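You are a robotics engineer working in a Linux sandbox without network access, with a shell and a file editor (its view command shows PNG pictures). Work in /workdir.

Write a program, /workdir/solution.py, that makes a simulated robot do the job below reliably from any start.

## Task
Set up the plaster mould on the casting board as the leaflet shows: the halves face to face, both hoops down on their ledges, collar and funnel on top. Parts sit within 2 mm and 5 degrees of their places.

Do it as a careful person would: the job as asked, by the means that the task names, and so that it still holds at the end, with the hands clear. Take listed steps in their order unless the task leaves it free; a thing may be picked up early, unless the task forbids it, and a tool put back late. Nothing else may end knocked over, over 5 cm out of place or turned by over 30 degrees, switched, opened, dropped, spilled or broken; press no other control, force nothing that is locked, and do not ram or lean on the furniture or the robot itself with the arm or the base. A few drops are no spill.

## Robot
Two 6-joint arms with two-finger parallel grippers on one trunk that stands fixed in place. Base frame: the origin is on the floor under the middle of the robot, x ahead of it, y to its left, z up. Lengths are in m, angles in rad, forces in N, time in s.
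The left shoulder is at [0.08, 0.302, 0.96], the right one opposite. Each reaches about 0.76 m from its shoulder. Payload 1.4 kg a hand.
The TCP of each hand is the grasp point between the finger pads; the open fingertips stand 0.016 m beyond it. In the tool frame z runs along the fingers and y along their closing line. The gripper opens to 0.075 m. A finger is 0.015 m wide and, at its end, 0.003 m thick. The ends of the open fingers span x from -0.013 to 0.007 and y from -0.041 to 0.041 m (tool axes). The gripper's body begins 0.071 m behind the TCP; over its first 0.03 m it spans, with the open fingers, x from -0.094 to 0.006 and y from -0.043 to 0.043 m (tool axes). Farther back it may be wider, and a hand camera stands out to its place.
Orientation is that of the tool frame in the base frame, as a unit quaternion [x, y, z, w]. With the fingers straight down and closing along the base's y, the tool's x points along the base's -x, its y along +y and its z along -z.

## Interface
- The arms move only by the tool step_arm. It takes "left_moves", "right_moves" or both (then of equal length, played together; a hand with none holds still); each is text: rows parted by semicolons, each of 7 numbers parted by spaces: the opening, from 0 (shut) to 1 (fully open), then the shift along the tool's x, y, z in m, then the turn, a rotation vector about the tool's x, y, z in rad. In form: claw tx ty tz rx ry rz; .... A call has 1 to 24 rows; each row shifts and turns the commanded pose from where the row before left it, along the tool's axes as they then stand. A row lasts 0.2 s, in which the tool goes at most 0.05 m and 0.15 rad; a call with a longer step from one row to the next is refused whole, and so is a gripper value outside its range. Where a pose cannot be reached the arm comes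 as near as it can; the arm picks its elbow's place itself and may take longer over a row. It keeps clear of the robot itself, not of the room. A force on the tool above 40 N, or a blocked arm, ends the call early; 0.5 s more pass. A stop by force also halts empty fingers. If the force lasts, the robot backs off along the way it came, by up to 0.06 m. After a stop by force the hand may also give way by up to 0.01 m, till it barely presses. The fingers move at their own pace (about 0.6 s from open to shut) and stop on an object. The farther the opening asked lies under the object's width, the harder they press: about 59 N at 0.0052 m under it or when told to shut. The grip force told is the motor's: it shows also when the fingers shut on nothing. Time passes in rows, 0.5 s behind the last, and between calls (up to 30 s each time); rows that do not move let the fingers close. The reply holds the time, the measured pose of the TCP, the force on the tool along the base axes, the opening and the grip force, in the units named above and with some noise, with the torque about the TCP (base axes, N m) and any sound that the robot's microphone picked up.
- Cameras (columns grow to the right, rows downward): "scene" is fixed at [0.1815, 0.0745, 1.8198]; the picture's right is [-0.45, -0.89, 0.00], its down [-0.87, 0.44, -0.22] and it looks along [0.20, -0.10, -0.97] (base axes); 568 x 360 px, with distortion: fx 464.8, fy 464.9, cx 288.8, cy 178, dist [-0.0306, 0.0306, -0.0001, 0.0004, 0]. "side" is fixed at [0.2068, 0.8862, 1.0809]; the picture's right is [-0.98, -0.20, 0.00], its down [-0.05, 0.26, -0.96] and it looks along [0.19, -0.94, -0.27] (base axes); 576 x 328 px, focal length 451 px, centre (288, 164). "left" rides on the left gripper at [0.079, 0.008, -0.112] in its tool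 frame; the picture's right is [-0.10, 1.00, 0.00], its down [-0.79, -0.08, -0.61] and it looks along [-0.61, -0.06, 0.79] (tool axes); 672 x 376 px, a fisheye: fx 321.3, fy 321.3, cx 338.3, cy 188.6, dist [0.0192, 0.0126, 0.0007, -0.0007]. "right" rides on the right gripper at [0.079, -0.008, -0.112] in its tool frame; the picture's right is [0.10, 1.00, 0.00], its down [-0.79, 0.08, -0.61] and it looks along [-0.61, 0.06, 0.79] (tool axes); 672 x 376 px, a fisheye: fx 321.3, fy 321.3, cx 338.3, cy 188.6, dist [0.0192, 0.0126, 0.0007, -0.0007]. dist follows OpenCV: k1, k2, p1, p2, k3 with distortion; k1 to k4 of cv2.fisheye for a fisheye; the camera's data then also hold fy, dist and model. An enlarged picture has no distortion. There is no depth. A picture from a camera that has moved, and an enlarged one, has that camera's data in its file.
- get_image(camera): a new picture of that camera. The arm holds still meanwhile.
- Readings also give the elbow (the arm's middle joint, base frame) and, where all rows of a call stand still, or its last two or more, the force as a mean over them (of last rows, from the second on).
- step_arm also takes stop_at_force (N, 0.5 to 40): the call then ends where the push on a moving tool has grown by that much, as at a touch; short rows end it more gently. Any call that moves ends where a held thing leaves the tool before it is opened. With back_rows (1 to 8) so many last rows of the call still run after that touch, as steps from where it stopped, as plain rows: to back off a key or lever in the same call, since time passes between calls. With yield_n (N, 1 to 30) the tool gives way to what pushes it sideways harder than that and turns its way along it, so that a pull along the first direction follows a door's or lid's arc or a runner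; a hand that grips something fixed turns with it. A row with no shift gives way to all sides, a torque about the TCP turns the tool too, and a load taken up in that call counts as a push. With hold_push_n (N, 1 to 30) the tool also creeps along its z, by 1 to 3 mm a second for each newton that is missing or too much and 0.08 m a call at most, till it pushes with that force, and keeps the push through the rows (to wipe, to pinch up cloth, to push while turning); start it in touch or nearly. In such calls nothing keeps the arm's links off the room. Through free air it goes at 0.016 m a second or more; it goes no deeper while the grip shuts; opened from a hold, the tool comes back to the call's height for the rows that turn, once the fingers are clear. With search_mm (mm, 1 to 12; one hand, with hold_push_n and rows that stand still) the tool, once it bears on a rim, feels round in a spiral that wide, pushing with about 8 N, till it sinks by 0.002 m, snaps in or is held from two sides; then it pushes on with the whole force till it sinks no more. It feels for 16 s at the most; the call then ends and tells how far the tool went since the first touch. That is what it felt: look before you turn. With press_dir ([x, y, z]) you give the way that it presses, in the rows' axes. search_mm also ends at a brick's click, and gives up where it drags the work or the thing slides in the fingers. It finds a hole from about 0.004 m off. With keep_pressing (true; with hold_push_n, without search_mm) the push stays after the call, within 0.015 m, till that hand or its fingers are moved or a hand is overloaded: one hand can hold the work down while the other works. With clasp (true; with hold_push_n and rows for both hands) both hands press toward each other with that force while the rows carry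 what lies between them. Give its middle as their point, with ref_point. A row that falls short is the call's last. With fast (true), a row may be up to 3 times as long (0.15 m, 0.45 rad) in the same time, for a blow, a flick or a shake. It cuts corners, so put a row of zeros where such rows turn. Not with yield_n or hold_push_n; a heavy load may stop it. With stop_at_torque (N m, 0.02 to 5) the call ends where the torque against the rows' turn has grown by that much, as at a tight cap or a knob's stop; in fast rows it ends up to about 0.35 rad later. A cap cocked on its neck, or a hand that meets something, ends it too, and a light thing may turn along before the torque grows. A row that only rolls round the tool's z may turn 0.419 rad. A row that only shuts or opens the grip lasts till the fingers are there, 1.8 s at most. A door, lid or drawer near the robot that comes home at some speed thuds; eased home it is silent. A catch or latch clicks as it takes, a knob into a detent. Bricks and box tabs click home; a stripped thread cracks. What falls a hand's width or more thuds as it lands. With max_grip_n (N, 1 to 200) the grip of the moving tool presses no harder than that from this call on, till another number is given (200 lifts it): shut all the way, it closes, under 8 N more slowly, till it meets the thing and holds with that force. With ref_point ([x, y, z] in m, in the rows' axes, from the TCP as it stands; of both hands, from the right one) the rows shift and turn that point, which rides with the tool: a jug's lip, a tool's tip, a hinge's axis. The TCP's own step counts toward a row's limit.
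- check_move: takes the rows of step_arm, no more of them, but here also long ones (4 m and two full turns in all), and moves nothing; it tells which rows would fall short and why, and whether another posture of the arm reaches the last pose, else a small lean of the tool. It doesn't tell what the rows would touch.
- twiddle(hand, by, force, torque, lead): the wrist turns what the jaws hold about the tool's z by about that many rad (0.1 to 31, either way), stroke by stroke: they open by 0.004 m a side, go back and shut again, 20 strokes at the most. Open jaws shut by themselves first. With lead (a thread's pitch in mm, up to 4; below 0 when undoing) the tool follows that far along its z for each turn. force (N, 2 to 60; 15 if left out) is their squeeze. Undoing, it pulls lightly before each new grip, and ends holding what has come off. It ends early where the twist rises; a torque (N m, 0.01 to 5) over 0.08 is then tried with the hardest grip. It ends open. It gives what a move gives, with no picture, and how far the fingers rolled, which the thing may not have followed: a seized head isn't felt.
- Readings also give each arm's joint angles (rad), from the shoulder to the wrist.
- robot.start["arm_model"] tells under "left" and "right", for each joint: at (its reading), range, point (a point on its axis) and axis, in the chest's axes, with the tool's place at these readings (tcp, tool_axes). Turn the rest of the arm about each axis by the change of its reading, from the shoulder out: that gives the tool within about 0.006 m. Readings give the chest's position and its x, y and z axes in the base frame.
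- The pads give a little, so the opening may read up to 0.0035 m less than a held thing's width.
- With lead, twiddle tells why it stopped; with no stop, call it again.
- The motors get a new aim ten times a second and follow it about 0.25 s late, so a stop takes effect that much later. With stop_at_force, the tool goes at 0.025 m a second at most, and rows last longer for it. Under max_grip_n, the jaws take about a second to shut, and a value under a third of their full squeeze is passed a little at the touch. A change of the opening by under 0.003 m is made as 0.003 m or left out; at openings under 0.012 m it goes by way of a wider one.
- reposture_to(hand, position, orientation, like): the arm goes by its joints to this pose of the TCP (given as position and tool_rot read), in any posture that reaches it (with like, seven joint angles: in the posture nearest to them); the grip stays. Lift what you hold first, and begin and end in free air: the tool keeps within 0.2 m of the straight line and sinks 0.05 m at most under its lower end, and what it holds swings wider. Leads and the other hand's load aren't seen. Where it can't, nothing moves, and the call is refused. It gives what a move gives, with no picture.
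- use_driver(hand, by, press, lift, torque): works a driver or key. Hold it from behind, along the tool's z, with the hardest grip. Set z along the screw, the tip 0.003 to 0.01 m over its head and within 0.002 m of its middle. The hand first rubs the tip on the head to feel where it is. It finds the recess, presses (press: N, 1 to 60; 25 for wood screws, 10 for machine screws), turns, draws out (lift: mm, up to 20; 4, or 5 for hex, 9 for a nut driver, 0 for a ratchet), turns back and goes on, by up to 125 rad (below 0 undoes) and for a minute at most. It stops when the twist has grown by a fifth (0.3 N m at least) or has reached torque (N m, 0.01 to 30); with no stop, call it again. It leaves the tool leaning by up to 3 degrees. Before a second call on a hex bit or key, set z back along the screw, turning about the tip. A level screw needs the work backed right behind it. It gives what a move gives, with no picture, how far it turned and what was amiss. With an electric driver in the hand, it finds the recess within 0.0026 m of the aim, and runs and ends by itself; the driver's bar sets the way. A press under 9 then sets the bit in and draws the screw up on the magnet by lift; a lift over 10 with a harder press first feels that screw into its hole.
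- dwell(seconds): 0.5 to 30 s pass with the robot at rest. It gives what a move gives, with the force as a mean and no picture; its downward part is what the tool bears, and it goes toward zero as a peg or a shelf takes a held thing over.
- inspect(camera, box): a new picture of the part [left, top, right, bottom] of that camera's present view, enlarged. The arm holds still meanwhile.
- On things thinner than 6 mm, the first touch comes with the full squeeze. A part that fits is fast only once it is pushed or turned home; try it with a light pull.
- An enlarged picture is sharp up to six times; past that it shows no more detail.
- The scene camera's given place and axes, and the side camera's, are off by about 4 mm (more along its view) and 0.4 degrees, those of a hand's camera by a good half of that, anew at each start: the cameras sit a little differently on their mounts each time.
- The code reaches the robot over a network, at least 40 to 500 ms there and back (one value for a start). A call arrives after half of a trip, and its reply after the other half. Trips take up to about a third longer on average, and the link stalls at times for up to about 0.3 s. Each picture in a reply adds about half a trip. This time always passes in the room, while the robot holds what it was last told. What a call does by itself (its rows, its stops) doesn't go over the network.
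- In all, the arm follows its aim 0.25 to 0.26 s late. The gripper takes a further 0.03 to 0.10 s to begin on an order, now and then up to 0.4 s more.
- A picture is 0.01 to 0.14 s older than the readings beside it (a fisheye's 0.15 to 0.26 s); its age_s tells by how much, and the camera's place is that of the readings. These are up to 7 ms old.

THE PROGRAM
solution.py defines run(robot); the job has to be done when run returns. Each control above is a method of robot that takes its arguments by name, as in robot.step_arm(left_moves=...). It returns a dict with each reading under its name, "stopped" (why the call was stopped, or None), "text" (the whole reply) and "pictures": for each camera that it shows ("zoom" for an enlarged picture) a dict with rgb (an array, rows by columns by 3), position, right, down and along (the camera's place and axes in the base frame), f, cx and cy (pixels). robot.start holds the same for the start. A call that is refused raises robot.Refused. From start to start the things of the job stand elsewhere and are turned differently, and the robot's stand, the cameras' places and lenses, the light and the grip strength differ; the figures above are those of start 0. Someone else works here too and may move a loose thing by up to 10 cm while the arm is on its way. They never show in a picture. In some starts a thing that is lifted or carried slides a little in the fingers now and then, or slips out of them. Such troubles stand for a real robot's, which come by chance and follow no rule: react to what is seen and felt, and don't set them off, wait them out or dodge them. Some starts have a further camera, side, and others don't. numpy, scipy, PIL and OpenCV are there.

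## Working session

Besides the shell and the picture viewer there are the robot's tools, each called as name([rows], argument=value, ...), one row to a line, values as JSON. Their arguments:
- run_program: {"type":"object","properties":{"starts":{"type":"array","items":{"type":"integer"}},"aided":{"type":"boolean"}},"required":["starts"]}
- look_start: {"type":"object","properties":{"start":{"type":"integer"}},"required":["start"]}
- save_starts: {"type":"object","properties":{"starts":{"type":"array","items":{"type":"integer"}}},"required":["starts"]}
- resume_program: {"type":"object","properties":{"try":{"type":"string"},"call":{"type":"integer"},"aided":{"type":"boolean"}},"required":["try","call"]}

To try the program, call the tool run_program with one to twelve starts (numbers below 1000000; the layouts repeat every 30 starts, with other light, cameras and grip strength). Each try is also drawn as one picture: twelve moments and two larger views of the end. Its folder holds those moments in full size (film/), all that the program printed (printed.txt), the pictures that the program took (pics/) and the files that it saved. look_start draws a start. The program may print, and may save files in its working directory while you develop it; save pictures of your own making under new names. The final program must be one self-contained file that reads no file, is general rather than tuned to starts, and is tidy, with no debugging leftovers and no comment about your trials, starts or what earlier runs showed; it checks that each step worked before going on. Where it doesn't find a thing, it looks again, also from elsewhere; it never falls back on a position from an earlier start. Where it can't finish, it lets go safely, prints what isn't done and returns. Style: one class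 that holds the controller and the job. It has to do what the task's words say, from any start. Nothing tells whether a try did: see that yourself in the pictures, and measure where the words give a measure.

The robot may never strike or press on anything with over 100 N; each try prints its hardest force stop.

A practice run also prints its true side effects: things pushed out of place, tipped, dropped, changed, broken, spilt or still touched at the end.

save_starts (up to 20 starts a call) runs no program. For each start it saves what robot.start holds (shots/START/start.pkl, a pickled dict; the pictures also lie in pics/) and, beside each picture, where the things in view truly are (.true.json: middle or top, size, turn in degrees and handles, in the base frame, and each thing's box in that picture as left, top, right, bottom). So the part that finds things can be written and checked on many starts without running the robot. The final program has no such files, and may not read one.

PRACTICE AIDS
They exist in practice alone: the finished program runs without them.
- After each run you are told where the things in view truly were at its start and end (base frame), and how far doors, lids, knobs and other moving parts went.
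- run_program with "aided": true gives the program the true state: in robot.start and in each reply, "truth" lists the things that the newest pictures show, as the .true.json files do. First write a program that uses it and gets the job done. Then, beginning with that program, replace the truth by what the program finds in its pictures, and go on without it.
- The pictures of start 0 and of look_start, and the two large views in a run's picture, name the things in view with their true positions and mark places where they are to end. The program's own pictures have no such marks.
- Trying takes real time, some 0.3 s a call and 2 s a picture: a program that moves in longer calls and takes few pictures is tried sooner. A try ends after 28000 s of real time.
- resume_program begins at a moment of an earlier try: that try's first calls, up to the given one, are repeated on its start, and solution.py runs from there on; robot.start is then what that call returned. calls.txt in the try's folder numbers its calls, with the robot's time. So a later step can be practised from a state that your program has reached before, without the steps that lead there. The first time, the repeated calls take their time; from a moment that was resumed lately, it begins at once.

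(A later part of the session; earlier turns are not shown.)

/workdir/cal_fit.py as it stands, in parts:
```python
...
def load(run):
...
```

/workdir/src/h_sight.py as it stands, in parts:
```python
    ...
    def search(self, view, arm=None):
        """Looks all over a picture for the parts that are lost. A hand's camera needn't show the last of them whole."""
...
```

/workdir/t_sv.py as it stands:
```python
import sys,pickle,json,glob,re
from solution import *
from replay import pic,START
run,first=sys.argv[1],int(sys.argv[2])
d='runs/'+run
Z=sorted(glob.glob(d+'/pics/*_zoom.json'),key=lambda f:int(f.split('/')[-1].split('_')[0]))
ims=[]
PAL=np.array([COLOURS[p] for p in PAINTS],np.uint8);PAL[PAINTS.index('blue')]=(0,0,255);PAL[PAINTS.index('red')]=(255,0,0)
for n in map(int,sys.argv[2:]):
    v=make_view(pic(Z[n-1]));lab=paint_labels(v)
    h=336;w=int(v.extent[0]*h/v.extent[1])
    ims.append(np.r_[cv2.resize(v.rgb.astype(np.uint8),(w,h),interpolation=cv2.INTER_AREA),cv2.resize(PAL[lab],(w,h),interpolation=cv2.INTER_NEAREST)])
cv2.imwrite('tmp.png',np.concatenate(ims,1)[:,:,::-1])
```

run_program(starts=[134,135,136,137,138,139,140,141,142,143,144,145])

```text
start 134: the program ran to its end; ended at 506 s after 312 calls; force stops 0; side effects: none; picture: runs/042_start134/film.png
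truly, at the start (base frame, m): casting board middle [0.453, 0.025, 0.763], turned 29.0 degrees; plaster mould foot middle [0.375, 0.205, 0.763], turned -37.0 degrees; plaster mould half middle [0.476, -0.141, 0.793], turned 36.0 degrees; plaster mould half middle [0.576, -0.248, 0.793], turned 135.0 degrees; blue mould hoop middle [0.294, 0.036, 0.757], turned -107.0 degrees; red mould hoop middle [0.516, 0.198, 0.757], turned -121.0 degrees; plaster mould collar middle [0.398, -0.202, 0.76], turned 91.0 degrees; yellow funnel middle [0.301, -0.205, 0.781], turned -92.0 degrees; funnel holder middle [0.301, -0.205, 0.76], turned -92.0 degrees
truly, at the end (base frame, m): casting board middle [0.453, 0.025, 0.763], turned 29.0 degrees; plaster mould foot middle [0.453, 0.026, 0.783], turned 29.0 degrees; plaster mould half middle [0.474, 0.037, 0.833], turned 29.0 degrees; plaster mould half middle [0.432, 0.014, 0.833], turned -151.0 degrees; blue mould hoop middle [0.453, 0.025, 0.815], turned -151.0 degrees; red mould hoop middle [0.453, 0.026, 0.849], turned -151.0 degrees; plaster mould collar middle [0.453, 0.025, 0.88], turned 29.0 degrees; yellow funnel middle [0.453, 0.025, 0.9], turned 12.0 degrees; funnel holder middle [0.3, -0.205, 0.76], turned -92.0 degrees
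Trouble: the foot isn't where it was.
The mould is set up.

start 135: the program ran to its end; ended at 597 s after 390 calls; force stops 0; side effects: none; picture: runs/042_start135/film.png
truly, at the start (base frame, m): casting board middle [0.469, -0.075, 0.763], turned -159.0 degrees; plaster mould foot middle [0.337, 0.194, 0.763], turned 75.0 degrees; plaster mould half middle [0.381, -0.32, 0.793], turned -84.0 degrees; plaster mould half middle [0.319, 0.038, 0.793], turned -156.0 degrees; blue mould hoop middle [0.522, 0.079, 0.757], turned -128.0 degrees; red mould hoop middle [0.474, 0.227, 0.757], turned -57.0 degrees; plaster mould collar middle [0.474, -0.213, 0.76], turned 152.0 degrees; yellow funnel middle [0.321, -0.151, 0.781], turned -54.0 degrees; funnel holder middle [0.321, -0.151, 0.76], turned -54.0 degrees; plaster mould leaflet middle [0.702, 0.039, 0.883], turned -89.0 degrees
truly, at the end (base frame, m): casting board middle [0.469, -0.075, 0.763], turned -159.0 degrees; plaster mould foot middle [0.47, -0.076, 0.783], turned 21.0 degrees; plaster mould half middle [0.492, -0.067, 0.833], turned 21.0 degrees; plaster mould half middle [0.447, -0.084, 0.833], turned -159.0 degrees; blue mould hoop middle [0.469, -0.075, 0.815], turned -159.0 degrees; red mould hoop middle [0.469, -0.075, 0.849], turned 21.0 degrees; plaster mould collar middle [0.469, -0.075, 0.88], turned -159.0 degrees; yellow funnel middle [0.469, -0.075, 0.9], turned 45.0 degrees
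Trouble: the foot isn't where it was.
Trouble: the right arm stopped short: stopped in row 7 (right hand): the held thing left the tool; the commanded pose is now the measured one.
Trouble: the red caught on its way down.
The mould is set up.

start 136: the program ran to its end; ended at 559 s after 353 calls; force stops 0; side effects: none; picture: runs/042_start136/film.png
truly, at the start (base frame, m): casting board middle [0.467, 0.018, 0.763], turned 177.0 degrees; plaster mould foot middle [0.348, 0.187, 0.763], turned 44.0 degrees; plaster mould half middle [0.369, -0.268, 0.793], turned -104.0 degrees; plaster mould half middle [0.571, -0.25, 0.793], turned -156.0 degrees; blue mould hoop middle [0.483, 0.205, 0.757], turned -87.0 degrees; red mould hoop middle [0.595, 0.179, 0.757], turned 4.0 degrees; plaster mould collar middle [0.46, -0.249, 0.76], turned -109.0 degrees; yellow funnel middle [0.435, -0.111, 0.781], turned -66.0 degrees; funnel holder middle [0.435, -0.111, 0.76], turned -66.0 degrees
truly, at the end (base frame, m): casting board middle [0.467, 0.018, 0.763], turned 177.0 degrees; plaster mould foot middle [0.467, 0.018, 0.783], turned -3.0 degrees; plaster mould half middle [0.443, 0.02, 0.833], turned 177.0 degrees; plaster mould half middle [0.491, 0.017, 0.833], turned -3.0 degrees; blue mould hoop middle [0.466, 0.018, 0.815], turned -3.0 degrees; red mould hoop middle [0.466, 0.019, 0.849], turned -3.0 degrees; plaster mould collar middle [0.466, 0.018, 0.88], turned 177.0 degrees; yellow funnel middle [0.466, 0.018, 0.9], turned -45.0 degrees
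The mould is set up.

start 137: the program ran to its end; ended at 729 s after 276 calls; force stops 0; side effects: none; picture: runs/042_start137/film.png
truly, at the start (base frame, m): casting board middle [0.375, 0.049, 0.763], turned -109.0 degrees; plaster mould foot middle [0.277, 0.257, 0.763], turned -97.0 degrees; plaster mould half middle [0.482, -0.091, 0.793], turned -167.0 degrees; plaster mould half middle [0.381, -0.172, 0.793], turned -80.0 degrees; blue mould hoop middle [0.367, 0.23, 0.757], turned -86.0 degrees; red mould hoop middle [0.482, 0.314, 0.757], turned -164.0 degrees; plaster mould collar middle [0.25, -0.009, 0.76], turned -87.0 degrees; yellow funnel middle [0.277, -0.12, 0.781], turned -78.0 degrees; funnel holder middle [0.277, -0.12, 0.76], turned -78.0 degrees; plaster mould leaflet middle [0.704, 0.062, 0.883], turned -75.0 degrees; brass thumb nut middle [0.52, 0.567, 0.757], turned 90.0 degrees
truly, at the end (base frame, m): casting board middle [0.375, 0.049, 0.763], turned -109.0 degrees; plaster mould foot middle [0.277, 0.257, 0.763], turned -97.0 degrees; plaster mould half middle [0.482, -0.091, 0.793], turned -167.0 degrees; plaster mould half middle [0.381, -0.172, 0.793], turned -80.0 degrees; blue mould hoop middle [0.367, 0.23, 0.757], turned -86.0 degrees; red mould hoop middle [0.482, 0.314, 0.757], turned -164.0 degrees; plaster mould collar middle [0.25, -0.009, 0.76], turned -87.0 degrees; yellow funnel middle [0.277, -0.12, 0.781], turned -78.0 degrees; brass thumb nut middle [0.52, 0.567, 0.757], turned 90.0 degrees
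Trouble: the board can't be found.
Trouble: the foot doesn't show on the mould.
Trouble: the foot can't be found.
Trouble: the foot doesn't show on the mould.
Trouble: the foot can't be found.
Trouble: the board can't be found.
Trouble: the foot doesn't show on the mould.
Trouble: the foot can't be found.
Trouble: the board can't be found.
Trouble: the board can't be found.
Trouble: the foot doesn't show on the mould.
Trouble: the foot can't be found.
Trouble: the board can't be found.
Not set up: foot, half, half, blue, red, collar, funnel.

start 138: the program ran to its end; ended at 229 s after 163 calls; force stops 0; side effects: none; picture: runs/042_start138/film.png
truly, at the start (base frame, m): casting board middle [0.606, 0.141, 0.763], turned -70.0 degrees; plaster mould foot middle [0.517, 0.457, 0.763], turned -73.0 degrees; plaster mould half middle [0.468, 0.094, 0.793], turned -179.0 degrees; plaster mould half middle [0.566, -0.004, 0.793], turned -19.0 degrees; blue mould hoop middle [0.583, 0.331, 0.757], turned -93.0 degrees; red mould hoop middle [0.425, 0.24, 0.757], turned 99.0 degrees; plaster mould collar middle [0.476, -0.127, 0.76], turned 131.0 degrees; yellow funnel middle [0.418, 0.001, 0.781], turned -64.0 degrees; funnel holder middle [0.418, 0.001, 0.76], turned -64.0 degrees
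truly, at the end (base frame, m): casting board middle [0.606, 0.141, 0.763], turned -70.0 degrees; plaster mould foot middle [0.509, 0.458, 0.763], turned -81.0 degrees; plaster mould half middle [0.468, 0.094, 0.793], turned -179.0 degrees; plaster mould half middle [0.566, -0.004, 0.793], turned -19.0 degrees; blue mould hoop middle [0.583, 0.331, 0.757], turned -93.0 degrees; red mould hoop middle [0.425, 0.24, 0.757], turned 99.0 degrees; plaster mould collar middle [0.476, -0.127, 0.76], turned 131.0 degrees; yellow funnel middle [0.418, 0.001, 0.781], turned -64.0 degrees
Trouble: there is no room to set the foot down.
Trouble: there is no room to set the foot down.
Trouble: there is no room to set the foot down.
Trouble: there is no room to set the foot down.
Trouble: there is no room to set the foot down.
Trouble: there is no room to set the foot down.
Trouble: there is no room to set the foot down.
Trouble: there is no room to set the foot down.
Trouble: there is no room to set the foot down.
Trouble: there is no room to set the foot down.
Trouble: there is no room to set the foot down.
Trouble: there is no room to set the foot down.
Trouble: there is no room to set the foot down.
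Trouble: there is no room to set the foot down.
Trouble: there is no room to set the foot down.
Trouble: there is no room to set the foot down.
Trouble: there is no room to set the foot down.
Trouble: there is no room to set the foot down.
Trouble: there is no room to set the foot down.
Trouble: there is no room to set the foot down.
Trouble: there is no room to set the foot down.
Trouble: there is no room to set the foot down.
Trouble: there is no room to set the foot down.
Trouble: there is no room to set the foot down.
Trouble: there is no room to set the foot down.
Trouble: there is no room to set the foot down.
Trouble: there is no room to set the foot down.
Trouble: there is no room to set the foot down.
Not set up: foot, half, half, blue, red, collar, funnel.

start 139: the program ran to its end; ended at 456 s after 298 calls; force stops 0; side effects: none; picture: runs/042_start139/film.png
truly, at the start (base frame, m): casting board middle [0.383, 0.034, 0.763], turned -180.0 degrees; plaster mould foot middle [0.302, 0.183, 0.763], turned 150.0 degrees; plaster mould half middle [0.642, -0.262, 0.793], turned 55.0 degrees; plaster mould half middle [0.553, -0.179, 0.793], turned -167.0 degrees; blue mould hoop middle [0.445, 0.233, 0.757], turned 168.0 degrees; red mould hoop middle [0.571, 0.175, 0.757], turned 61.0 degrees; plaster mould collar middle [0.429, -0.212, 0.76], turned -104.0 degrees; yellow funnel middle [0.322, -0.133, 0.781], turned -106.0 degrees; funnel holder middle [0.322, -0.133, 0.76], turned -106.0 degrees; brass thumb nut middle [0.57, 0.517, 0.757], turned 90.0 degrees; brass thumb nut middle [0.63, 0.517, 0.757], turned 90.0 degrees
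truly, at the end (base frame, m): casting board middle [0.383, 0.034, 0.763], turned -180.0 degrees; plaster mould foot middle [0.384, 0.033, 0.783], turned -180.0 degrees; plaster mould half middle [0.407, 0.033, 0.833], turned 0.0 degrees; plaster mould half middle [0.359, 0.033, 0.833], turned 180.0 degrees; blue mould hoop middle [0.384, 0.033, 0.815], turned 180.0 degrees; red mould hoop middle [0.383, 0.033, 0.849], turned 0.0 degrees; plaster mould collar middle [0.383, 0.034, 0.88], turned 180.0 degrees; yellow funnel middle [0.383, 0.034, 0.9], turned -172.0 degrees
The mould is set up.

start 140: the program ran to its end; ended at 471 s after 301 calls; force stops 0; side effects: none; picture: runs/042_start140/film.png
truly, at the start (base frame, m): casting board middle [0.467, 0.125, 0.763], turned -93.0 degrees; plaster mould foot middle [0.324, 0.368, 0.763], turned 89.0 degrees; plaster mould half middle [0.404, -0.13, 0.793], turned -88.0 degrees; plaster mould half middle [0.435, -0.01, 0.793], turned -139.0 degrees; blue mould hoop middle [0.553, 0.311, 0.757], turned 45.0 degrees; red mould hoop middle [0.338, 0.187, 0.757], turned -118.0 degrees; plaster mould collar middle [0.559, -0.03, 0.76], turned -153.0 degrees; yellow funnel middle [0.299, -0.013, 0.781], turned -101.0 degrees; funnel holder middle [0.299, -0.013, 0.76], turned -101.0 degrees
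truly, at the end (base frame, m): casting board middle [0.466, 0.125, 0.763], turned -93.0 degrees; plaster mould foot middle [0.466, 0.125, 0.783], turned -93.0 degrees; plaster mould half middle [0.467, 0.149, 0.833], turned 87.0 degrees; plaster mould half middle [0.465, 0.101, 0.833], turned -93.0 degrees; blue mould hoop middle [0.466, 0.125, 0.815], turned -93.0 degrees; red mould hoop middle [0.466, 0.125, 0.849], turned 87.0 degrees; plaster mould collar middle [0.466, 0.126, 0.88], turned -93.0 degrees; yellow funnel middle [0.466, 0.126, 0.9], turned -15.0 degrees
The mould is set up.

start 141: the program ran to its end; ended at 522 s after 308 calls; force stops 0; side effects: none; picture: runs/042_start141/film.png
truly, at the start (base frame, m): casting board middle [0.494, 0.065, 0.763], turned -80.0 degrees; plaster mould foot middle [0.339, 0.32, 0.763], turned 70.0 degrees; plaster mould half middle [0.533, -0.172, 0.793], turned -38.0 degrees; plaster mould half middle [0.353, 0.056, 0.793], turned -125.0 degrees; blue mould hoop middle [0.494, 0.366, 0.757], turned 99.0 degrees; red mould hoop middle [0.528, 0.246, 0.757], turned -81.0 degrees; plaster mould collar middle [0.447, -0.083, 0.76], turned 78.0 degrees; yellow funnel middle [0.357, -0.088, 0.781], turned -110.0 degrees; funnel holder middle [0.357, -0.088, 0.76], turned -110.0 degrees
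truly, at the end (base frame, m): casting board middle [0.494, 0.065, 0.763], turned -80.0 degrees; plaster mould foot middle [0.494, 0.065, 0.783], turned -80.0 degrees; plaster mould half middle [0.49, 0.089, 0.833], turned 100.0 degrees; plaster mould half middle [0.498, 0.042, 0.833], turned -80.0 degrees; blue mould hoop middle [0.494, 0.066, 0.815], turned 100.0 degrees; red mould hoop middle [0.494, 0.065, 0.849], turned -80.0 degrees; plaster mould collar middle [0.494, 0.065, 0.88], turned 99.0 degrees; yellow funnel middle [0.494, 0.065, 0.9], turned -85.0 degrees
The mould is set up.

start 142: the program ran to its end; ended at 762 s after 517 calls; force stops 0; side effects: none; picture: runs/042_start142/film.png
truly, at the start (base frame, m): casting board middle [0.651, 0.073, 0.763], turned 5.0 degrees; plaster mould foot middle [0.475, 0.128, 0.763], turned -176.0 degrees; plaster mould half middle [0.464, 0.041, 0.793], turned -155.0 degrees; plaster mould half middle [0.623, -0.109, 0.793], turned -64.0 degrees; blue mould hoop middle [0.494, 0.296, 0.757], turned 156.0 degrees; red mould hoop middle [0.691, 0.268, 0.757], turned -142.0 degrees; plaster mould collar middle [0.524, -0.161, 0.76], turned 21.0 degrees; yellow funnel middle [0.484, -0.064, 0.781], turned -75.0 degrees; funnel holder middle [0.484, -0.064, 0.76], turned -75.0 degrees
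truly, at the end (base frame, m): casting board middle [0.651, 0.073, 0.763], turned 5.0 degrees; plaster mould foot middle [0.651, 0.073, 0.783], turned -176.0 degrees; plaster mould half middle [0.627, 0.071, 0.833], turned -176.0 degrees; plaster mould half middle [0.675, 0.075, 0.833], turned 4.0 degrees; blue mould hoop middle [0.651, 0.073, 0.815], turned -176.0 degrees; red mould hoop middle [0.651, 0.073, 0.849], turned -175.0 degrees; plaster mould collar middle [0.651, 0.073, 0.88], turned 4.0 degrees; yellow funnel middle [0.65, 0.074, 0.9], turned -58.0 degrees
Trouble: the half isn't where it was.
Trouble: the blue caught on its way down.
Trouble: the blue caught on its way down.
Trouble: the blue caught on its way down.
The mould is set up.

start 143: the program ran to its end; ended at 535 s after 327 calls; force stops 0; side effects: none; picture: runs/042_start143/film.png
truly, at the start (base frame, m): casting board middle [0.425, -0.027, 0.763], turned -98.0 degrees; plaster mould foot middle [0.312, 0.147, 0.763], turned -109.0 degrees; plaster mould half middle [0.299, -0.004, 0.793], turned -159.0 degrees; plaster mould half middle [0.48, -0.207, 0.793], turned -157.0 degrees; blue mould hoop middle [0.412, 0.129, 0.757], turned -76.0 degrees; red mould hoop middle [0.513, 0.161, 0.757], turned -102.0 degrees; plaster mould collar middle [0.377, -0.262, 0.76], turned 82.0 degrees; yellow funnel middle [0.295, -0.161, 0.781], turned -89.0 degrees; funnel holder middle [0.295, -0.161, 0.76], turned -89.0 degrees; plaster mould leaflet middle [0.701, -0.057, 0.883], turned -92.0 degrees
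truly, at the end (base frame, m): casting board middle [0.425, -0.027, 0.763], turned -98.0 degrees; plaster mould foot middle [0.425, -0.026, 0.783], turned -98.0 degrees; plaster mould half middle [0.421, -0.05, 0.833], turned -98.0 degrees; plaster mould half middle [0.428, -0.003, 0.833], turned 82.0 degrees; blue mould hoop middle [0.425, -0.027, 0.815], turned -98.0 degrees; red mould hoop middle [0.425, -0.027, 0.849], turned -98.0 degrees; plaster mould collar middle [0.425, -0.027, 0.88], turned 83.0 degrees; yellow funnel middle [0.425, -0.027, 0.9], turned 4.0 degrees
Trouble: the red isn't where it was.
The mould is set up.

start 144: the program ran to its end; ended at 458 s after 322 calls; force stops 0; side effects: none; picture: runs/042_start144/film.png
truly, at the start (base frame, m): casting board middle [0.474, -0.043, 0.763], turned -163.0 degrees; plaster mould foot middle [0.395, 0.112, 0.763], turned -117.0 degrees; plaster mould half middle [0.313, -0.049, 0.793], turned -140.0 degrees; plaster mould half middle [0.504, -0.269, 0.793], turned 77.0 degrees; blue mould hoop middle [0.298, 0.157, 0.757], turned -90.0 degrees; red mould hoop middle [0.43, 0.27, 0.757], turned 117.0 degrees; plaster mould collar middle [0.417, -0.275, 0.76], turned 105.0 degrees; yellow funnel middle [0.308, -0.198, 0.781], turned -112.0 degrees; funnel holder middle [0.308, -0.198, 0.76], turned -112.0 degrees
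truly, at the end (base frame, m): casting board middle [0.474, -0.043, 0.763], turned -163.0 degrees; plaster mould foot middle [0.475, -0.043, 0.783], turned -163.0 degrees; plaster mould half middle [0.451, -0.051, 0.833], turned -163.0 degrees; plaster mould half middle [0.497, -0.037, 0.833], turned 17.0 degrees; blue mould hoop middle [0.474, -0.044, 0.815], turned -163.0 degrees; red mould hoop middle [0.474, -0.043, 0.849], turned -163.0 degrees; plaster mould collar middle [0.474, -0.044, 0.88], turned -163.0 degrees; yellow funnel middle [0.474, -0.044, 0.9], turned -14.0 degrees
The mould is set up.

start 145: the program ran to its end; ended at 469 s after 312 calls; force stops 0; side effects: none; picture: runs/042_start145/film.png
truly, at the start (base frame, m): casting board middle [0.36, -0.059, 0.763], turned -138.0 degrees; plaster mould foot middle [0.544, 0.127, 0.763], turned 54.0 degrees; plaster mould half middle [0.558, -0.236, 0.793], turned -178.0 degrees; plaster mould half middle [0.455, -0.207, 0.793], turned 118.0 degrees; blue mould hoop middle [0.346, 0.134, 0.757], turned -113.0 degrees; red mould hoop middle [0.525, -0.029, 0.757], turned 12.0 degrees; plaster mould collar middle [0.317, -0.319, 0.76], turned -39.0 degrees; yellow funnel middle [0.365, -0.222, 0.781], turned -77.0 degrees; funnel holder middle [0.365, -0.222, 0.76], turned -77.0 degrees
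truly, at the end (base frame, m): casting board middle [0.36, -0.059, 0.763], turned -138.0 degrees; plaster mould foot middle [0.36, -0.06, 0.783], turned -138.0 degrees; plaster mould half middle [0.342, -0.075, 0.833], turned -138.0 degrees; plaster mould half middle [0.378, -0.043, 0.833], turned 42.0 degrees; blue mould hoop middle [0.36, -0.059, 0.815], turned -138.0 degrees; red mould hoop middle [0.36, -0.06, 0.849], turned 42.0 degrees; plaster mould collar middle [0.36, -0.059, 0.88], turned 42.0 degrees; yellow funnel middle [0.36, -0.059, 0.9], turned -129.0 degrees; funnel holder middle [0.362, -0.222, 0.76], turned -77.0 degrees
The mould is set up.
```

```bash
cd /workdir; cut -c1-230 runs/042_start137/log.txt | head -24; echo; cut -c1-230 runs/042_start138/log.txt | head -32; python3 t_sv.py 042_start137 1 2
```

```text
[  27.4]   look#5 1.7s tool [-0.06 -0.   -0.1  -0.    0.05 -0.  ] doubt 12.9 
[  27.4]   adopt red [0.494, 0.313] 16 tilt 0 rest [0. 0. 1.]
[  34.2]   look#6 2.1s tool [ 4.52  3.66  0.23  1.3   1.44 -0.68] doubt 11.2 red:108/0.97
[  34.2]   adopt blue [0.366, 0.223] 97 tilt 0 rest [0. 0. 1.]
[  34.2]   adopt half [0.489, -0.099] -166 tilt 0 rest [0. 0. 1.]
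[  42.5]   look#7 1.4s tool [-0.97 -0.1   0.04 -0.1   0.02  0.  ] doubt 11.5 blue:16/0.73
[  56.2]   look#8 1.3s tool [ 4.11 -2.22  4.03 -1.43 -4.47 -0.29] doubt 10.0 half:165/0.94
[  62.6]   look#9 1.6s tool [-1.82  1.94 -0.6   0.11  0.08 -0.44] doubt 9.1 half:146/0.93 blue:38/0.82
[  68.5]   look#10 1.7s tool [ 0.32 -1.03  0.04  0.2   0.07  0.12] doubt 9.4 blue:73/0.89
[  77.0] SURVEY 10 easel None clutter [[0.67, 0.59], [0.69, -0.02], [0.64, -0.29]]
[  77.0]     board LOST; holder LOST; foot LOST; half LOST; half 0.485 -0.093 -167; blue 0.368 0.225 96; red 0.480 0.312 17; collar LOST; funnel LOST
[  77.0] TROUBLE the board can't be found 
[  77.0]   ^^^ widths [0.075, 0.075] tool [[0.239, 0.508, 1.077], [0.211, -0.51, 1.069]]
[  88.6]   look#14 1.4s tool [-0.12 -0.02 -0.12  0.02  0.02 -0.08] doubt 9.7 
[  88.6]   adopt blue [0.369, 0.224] 95 tilt 0 rest [0. 0. 1.]
[  88.6]   adopt red [0.484, 0.311] 17 tilt 0 rest [0. 0. 1.]
[  97.0]   look#15 1.5s tool [ 0.61 -0.73 -0.49  0.28 -0.09 -0.07] doubt 8.3 blue:241/0.98
[  97.0]   adopt half [0.487, -0.096] -167 tilt 0 rest [0. 0. 1.]
[ 106.3]   look#16 1.4s tool [ 0.84 -0.59  0.   -0.02 -0.04 -0.03] doubt 8.7 half:63/0.94
[ 120.8]   look#17 1.8s tool [-1.19  0.01 -0.45 -0.01  0.08 -0.12] doubt 7.7 half:93/0.91
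[ 120.8]   adopt half [0.386, -0.175] -80 tilt 0 rest [0. 0. 1.]
[ 128.9]   look#18 2.3s tool [-0.15  0.25  0.11 -0.07  0.06  0.2 ] doubt 6.9 half:161/0.93 half:50/0.86 blue:58/0.94
[ 128.9]   adopt board [0.377, 0.045] 72 tilt 0 rest [0. 0. 1.]
[ 134.5]   look#19 2.1s tool [-1.71 -1.72  0.64  0.35 -0.18  0.01] doubt 3.5 board:132/0.92

[   9.6] SURVEY 9 easel (array([0.71, 0.19]), -88) clutter []
[   9.6]     board 0.600 0.136 111; holder 0.414 -0.003 0; foot 0.511 0.449 107; half 0.561 -0.009 -18; half 0.463 0.089 -179; blue 0.577 0.324 87; red 0.420 0.234 99; collar 0.472 -0.131 132; funnel 0.414 -0.003 0
[   9.6] PLAN foot left cost 3.1 lean 30 width 58 grip [-14.     0.    20.93] spot None 0.6s
[  41.4]   look#10 3.1s tool [-2.69 -3.27  5.46  0.77 -5.06  1.26] doubt 6.0 foot:310/0.96
[  44.8]   look#11 1.5s tool [-0.46 -0.03 -1.    0.06 -0.09  0.1 ] doubt 5.9 foot:303/0.94
[  44.8]   settle 3.5 -> 3.5 in 0 [ 3.47 -0.43 -0.96  0.   -0.54 -0.01]
[  48.4]   look#12 2.0s tool [-0.19 -0.47 -0.11 -0.01 -0.01  0.01] doubt 5.6 foot:317/0.93
[  48.4]   settle 1.3 -> 1.3 in 0 [ 0.89 -0.29  2.17  0.01 -0.36 -0.07]
[  54.5]   lower 24->0 (0.5 0.2 0.8) (0.5 0.2 -4.0) (-3.0 -0.5 0.3) (0.1 0.1 2.2) [-0.05  0.18  0.03] j3 0.91
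[  55.7]   look#13 2.6s tool [-0.18  0.09  0.01 -0.03 -0.01 -0.05] doubt 5.3 foot:326/0.92 blue:70/0.94
[  55.7]   settle 0.9 -> 0.9 in 0 [-0.3   0.11  2.19 -0.02  0.19  0.02]
[  62.7]   look#14 2.0s tool [ 0.09  0.07  0.29  0.03 -0.04 -0.01] doubt 5.3 foot*:281/0.88 slid [ 0.15 -0.03 -0.03  0.13 -0.08  0.24]
[  62.7]  picked width 57.7 force 31.4 in-hand off [-1.6  -0.03 -2.96  0.13 -0.08  0.24]
[  62.7] TROUBLE there is no room to set the foot down 
[  62.7]   ^^^ widths [0.0577, 0.075] tool [[0.512, 0.436, 0.796], [0.223, -0.52, 1.076]]
[  67.8]   look#15 2.5s tool [-0.05 -0.03 -0.01  0.    0.01  0.01] doubt 5.4 foot*:275/0.92 slid [-0.22 -0.01  0.13  0.06 -0.02 -0.04]
[  67.8] TROUBLE there is no room to set the foot down 
[  67.8]   ^^^ widths [0.0577, 0.075] tool [[0.509, 0.436, 0.853], [0.223, -0.519, 1.076]]
[  72.9]   look#16 3.4s tool [-0.01 -0.    0.08  0.   -0.   -0.  ] doubt 5.5 foot*:269/0.91 slid [-0.07 -0.01  0.08 -0.03  0.07  0.03]
[  72.9] TROUBLE there is no room to set the foot down 
[  72.9]   ^^^ widths [0.0577, 0.075] tool [[0.505, 0.434, 0.908], [0.223, -0.519, 1.076]]
[  77.5]   look#17 2.3s tool [-0.01 -0.    0.07  0.   -0.   -0.  ] doubt 5.6 foot*:275/0.95 slid [-0.07 -0.01 -0.07 -0.02 -0.16  0.02]
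[  77.5] TROUBLE there is no room to set the foot down 
[  77.5]   ^^^ widths [0.0577, 0.075] tool [[0.501, 0.433, 0.948], [0.223, -0.519, 1.076]]
[  80.9]   look#18 2.6s tool [-0.    0.    0.08  0.   -0.01 -0.  ] doubt 5.7 foot*:273/0.94 slid [ 0.07 -0.01 -0.07  0.01  0.01 -0.  ]
[  80.9] TROUBLE there is no room to set the foot down 
[  80.9]   ^^^ widths [0.0577, 0.075] tool [[0.501, 0.433, 0.952], [0.223, -0.519, 1.076]]
[  84.3]   look#19 2.3s tool [ 0.19 -0.01  0.25 -0.01 -0.07  0.01] doubt 5.7 foot*:275/0.93 slid [ 0.05 -0.01 -0.    0.   -0.01  0.  ]
[  84.3] TROUBLE there is no room to set the foot down 
[  84.3]   ^^^ widths [0.0577, 0.075] tool [[0.502, 0.433, 0.956], [0.223, -0.519, 1.076]]
[  87.6]   look#20 2.6s tool [-0.01  0.    0.07  0.   -0.01 -0.  ] doubt 5.7 foot*:270/0.94 slid [-0.01 -0.   -0.   -0.    0.11  0.  ]
[  87.6] TROUBLE there is no room to set the foot down 
```

View /workdir/tmp.png

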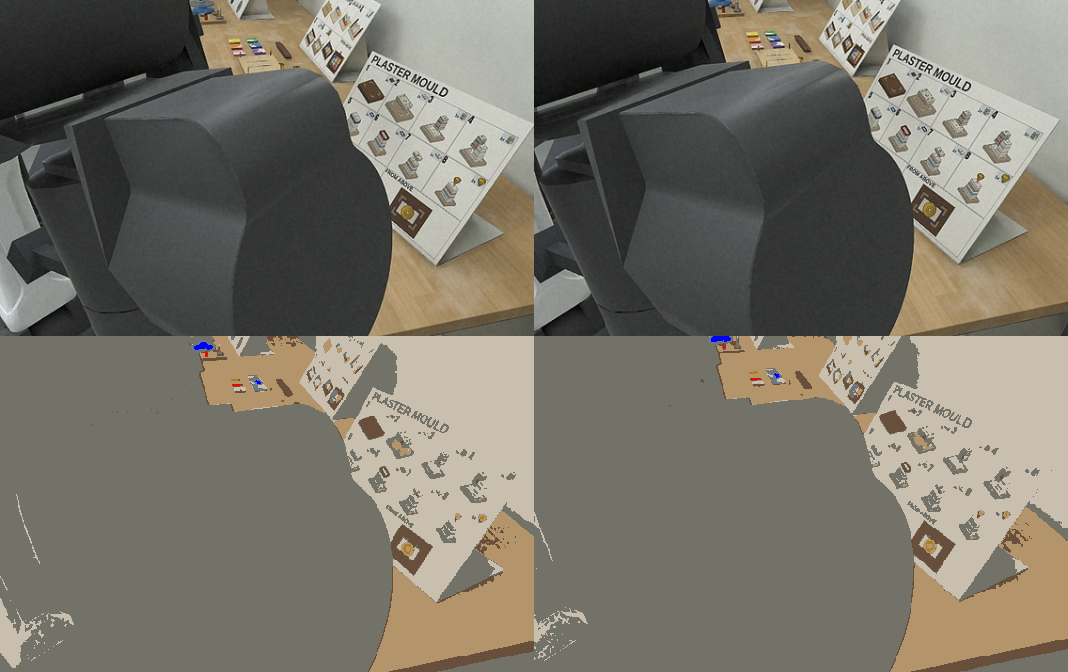

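```bash
cd /workdir; python3 - <<'E'
import glob,json,re,numpy as np
S={}
for f in glob.glob('runs/*_start*/pics/000_scene.json')+glob.glob('shots/*/pics/*scene.json'):
    s=int(re.search(r'(?:start|shots/)(\d+)',f)[1]);j=json.load(open(f));S[s]=(np.round(j['position'],2).tolist(),round(j['f']),np.round(j['along'],2).tolist())
print(len(S))
P=np.array([v[0] for v in S.values()]);print(P.min(0),P.max(0))
for s,v in sorted(S.items(),key=lambda x:x[1][0][2])[:40]: print(s,*v)
E
grep -n "PARKED\|LOOKOUTS" src/*.py | cut -c1-200; ls shots | wc -l
```

```text
146
[-0.05 -0.66  1.35] [0.82 0.4  2.15]
137 [0.24, -0.66, 1.35] 465 [0.19, 0.81, -0.55]
47 [0.71, -0.36, 1.55] 392 [-0.38, 0.44, -0.81]
23 [0.61, 0.1, 1.67] 357 [-0.29, -0.22, -0.93]
101 [0.04, 0.01, 1.68] 434 [0.32, -0.16, -0.93]
61 [0.46, -0.29, 1.68] 341 [-0.04, 0.3, -0.95]
31 [0.68, 0.11, 1.69] 344 [-0.3, -0.14, -0.94]
40 [0.58, 0.11, 1.69] 422 [-0.2, -0.14, -0.97]
8 [0.25, -0.17, 1.69] 418 [0.22, 0.32, -0.92]
38 [0.7, 0.07, 1.7] 444 [-0.31, 0.04, -0.95]
46 [0.58, -0.3, 1.7] 397 [-0.2, 0.25, -0.95]
33 [0.31, 0.17, 1.7] 388 [0.14, -0.23, -0.96]
1 [0.51, -0.22, 1.7] 366 [-0.09, 0.23, -0.97]
11 [0.59, -0.12, 1.7] 378 [-0.26, 0.09, -0.96]
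15 [0.69, 0.02, 1.7] 373 [-0.38, -0.1, -0.92]
63 [0.32, 0.09, 1.71] 387 [0.13, -0.16, -0.98]
130 [0.48, 0.14, 1.71] 392 [-0.07, -0.2, -0.98]
45 [0.67, 0.05, 1.71] 363 [-0.35, -0.12, -0.93]
54 [0.62, -0.07, 1.71] 356 [-0.33, 0.06, -0.94]
6 [0.7, 0.11, 1.71] 338 [-0.32, -0.06, -0.94]
20 [0.69, 0.02, 1.71] 419 [-0.3, 0.09, -0.95]
36 [0.63, 0.21, 1.72] 371 [-0.19, -0.2, -0.96]
98 [0.54, -0.12, 1.72] 365 [-0.18, 0.21, -0.96]
44 [0.64, 0.05, 1.72] 368 [-0.28, -0.12, -0.95]
113 [0.4, -0.15, 1.72] 402 [-0.01, 0.16, -0.99]
136 [0.42, -0.29, 1.72] 393 [-0.05, 0.29, -0.95]
68 [0.26, 0.31, 1.72] 408 [0.13, -0.25, -0.96]
49 [0.72, 0.11, 1.72] 377 [-0.33, -0.18, -0.93]
53 [0.05, 0.28, 1.72] 465 [0.3, -0.36, -0.88]
17 [0.64, 0.11, 1.72] 368 [-0.37, -0.07, -0.93]
131 [0.15, -0.07, 1.72] 369 [0.19, 0.03, -0.98]
81 [0.27, 0.25, 1.72] 340 [0.19, -0.13, -0.97]
124 [0.57, -0.14, 1.72] 386 [-0.12, 0.22, -0.97]
19 [0.74, -0.04, 1.72] 374 [-0.39, 0.02, -0.92]
4 [0.67, 0.24, 1.72] 349 [-0.2, -0.24, -0.95]
60 [0.28, 0.29, 1.73] 451 [0.17, -0.19, -0.97]
106 [0.61, 0.12, 1.73] 316 [-0.26, -0.17, -0.95]
125 [0.75, 0.17, 1.73] 308 [-0.33, -0.14, -0.93]
71 [0.2, -0.08, 1.73] 465 [0.23, 0.05, -0.97]
132 [0.71, 0.05, 1.73] 402 [-0.36, 0.02, -0.93]
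34 [0.66, 0.07, 1.73] 380 [-0.31, 0.02, -0.95]
src/e_arm.py:11:PARKED = np.array([-0.9, 0.0, 1.45, 1.45, 1.57, 0.0])
src/f_kit.py:118:LOOKOUTS = [[np.r_[first + swing, AHEAD[1:]] for swing in (0.0, 0.55, 1.1)] for first in (0.0, 0.2, -0.2)]
src/g_motion.py:264:            self.travel(arm, PARKED)
src/h_sight.py:289:            for lookout in LOOKOUTS[(self.surveys - 1) % len(LOOKOUTS)]:
30
```

View /workdir/runs/042_start137/film.png

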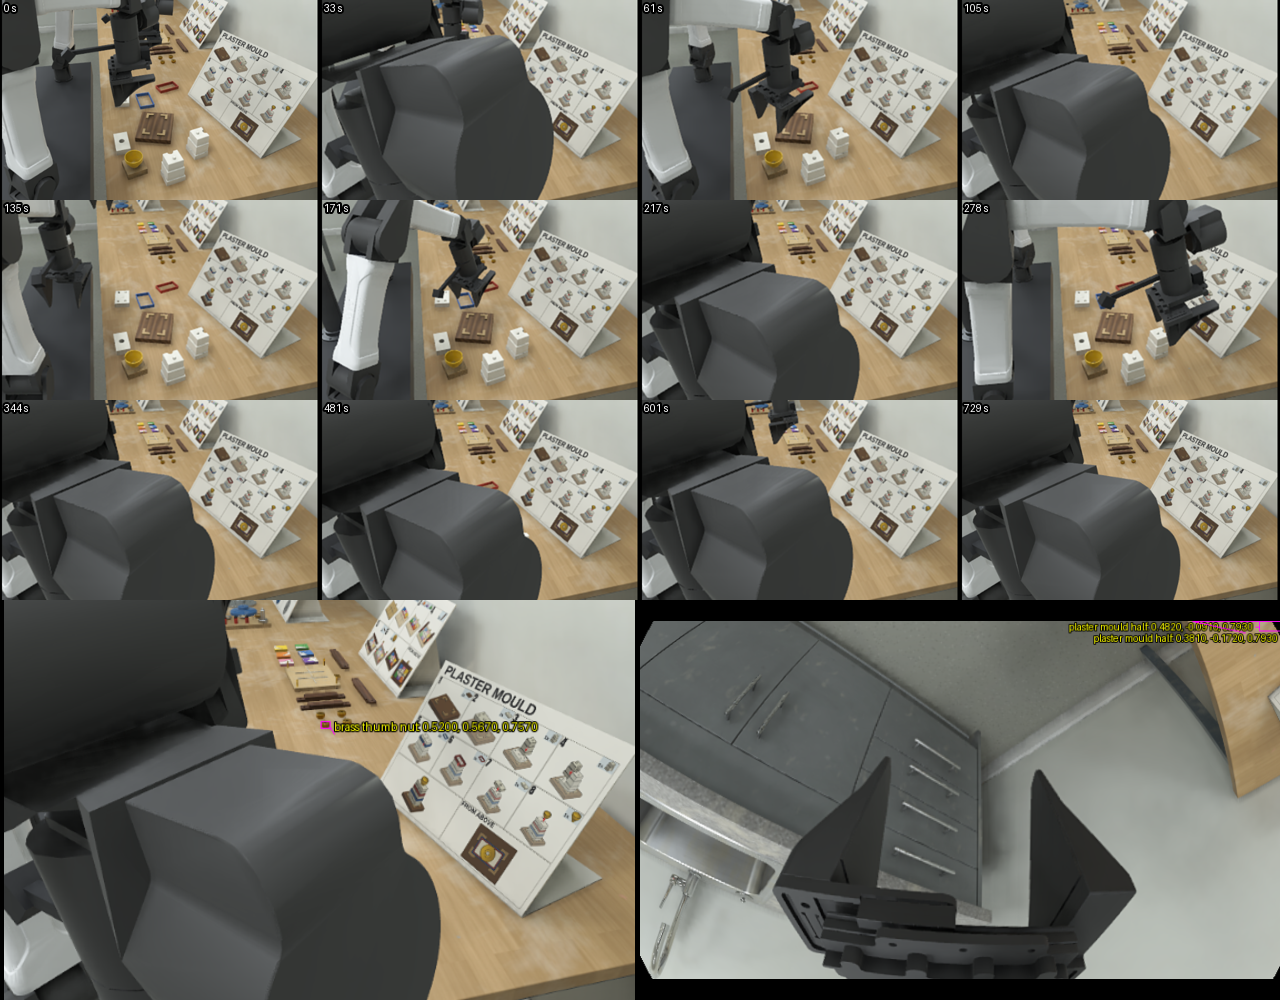

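save_starts(starts=[1000,1001,1002,1003,1004,1005,1006,1007,1008,1009,1010,1011,1012,1013,1014,1015,1016,1017,1018,1019])

```text
shots/1000: start.pkl, pics/000_scene.true.json, pics/000_right.true.json, pics/000_left.true.json, pics/000_side.true.json
shots/1001: start.pkl, pics/000_scene.true.json, pics/000_right.true.json, pics/000_left.true.json, pics/000_side.true.json
shots/1002: start.pkl, pics/000_scene.true.json, pics/000_right.true.json, pics/000_left.true.json, pics/000_side.true.json
shots/1003: start.pkl, pics/000_scene.true.json, pics/000_right.true.json, pics/000_left.true.json, pics/000_side.true.json
shots/1004: start.pkl, pics/000_scene.true.json, pics/000_right.true.json, pics/000_left.true.json, pics/000_side.true.json
shots/1005: start.pkl, pics/000_scene.true.json, pics/000_right.true.json, pics/000_left.true.json, pics/000_side.true.json
shots/1006: start.pkl, pics/000_scene.true.json, pics/000_right.true.json, pics/000_left.true.json, pics/000_side.true.json
shots/1007: start.pkl, pics/000_scene.true.json, pics/000_right.true.json, pics/000_left.true.json, pics/000_side.true.json
shots/1008: start.pkl, pics/000_scene.true.json, pics/000_right.true.json, pics/000_left.true.json, pics/000_side.true.json
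shots/1009: start.pkl, pics/000_scene.true.json, pics/000_right.true.json, pics/000_left.true.json, pics/000_side.true.json
shots/1010: start.pkl, pics/000_scene.true.json, pics/000_right.true.json, pics/000_left.true.json, pics/000_side.true.json
shots/1011: start.pkl, pics/000_scene.true.json, pics/000_right.true.json, pics/000_left.true.json, pics/000_side.true.json
shots/1012: start.pkl, pics/000_scene.true.json, pics/000_right.true.json, pics/000_left.true.json, pics/000_side.true.json
shots/1013: start.pkl, pics/000_scene.true.json, pics/000_right.true.json, pics/000_left.true.json, pics/000_side.true.json
shots/1014: start.pkl, pics/000_scene.true.json, pics/000_right.true.json, pics/000_left.true.json, pics/000_side.true.json
shots/1015: start.pkl, pics/000_scene.true.json, pics/000_right.true.json, pics/000_left.true.json, pics/000_side.true.json
shots/1016: start.pkl, pics/000_scene.true.json, pics/000_right.true.json, pics/000_left.true.json, pics/000_side.true.json
shots/1017: start.pkl, pics/000_scene.true.json, pics/000_right.true.json, pics/000_left.true.json, pics/000_side.true.json
shots/1018: start.pkl, pics/000_scene.true.json, pics/000_right.true.json, pics/000_left.true.json, pics/000_side.true.json
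shots/1019: start.pkl, pics/000_scene.true.json, pics/000_right.true.json, pics/000_left.true.json, pics/000_side.true.json
```

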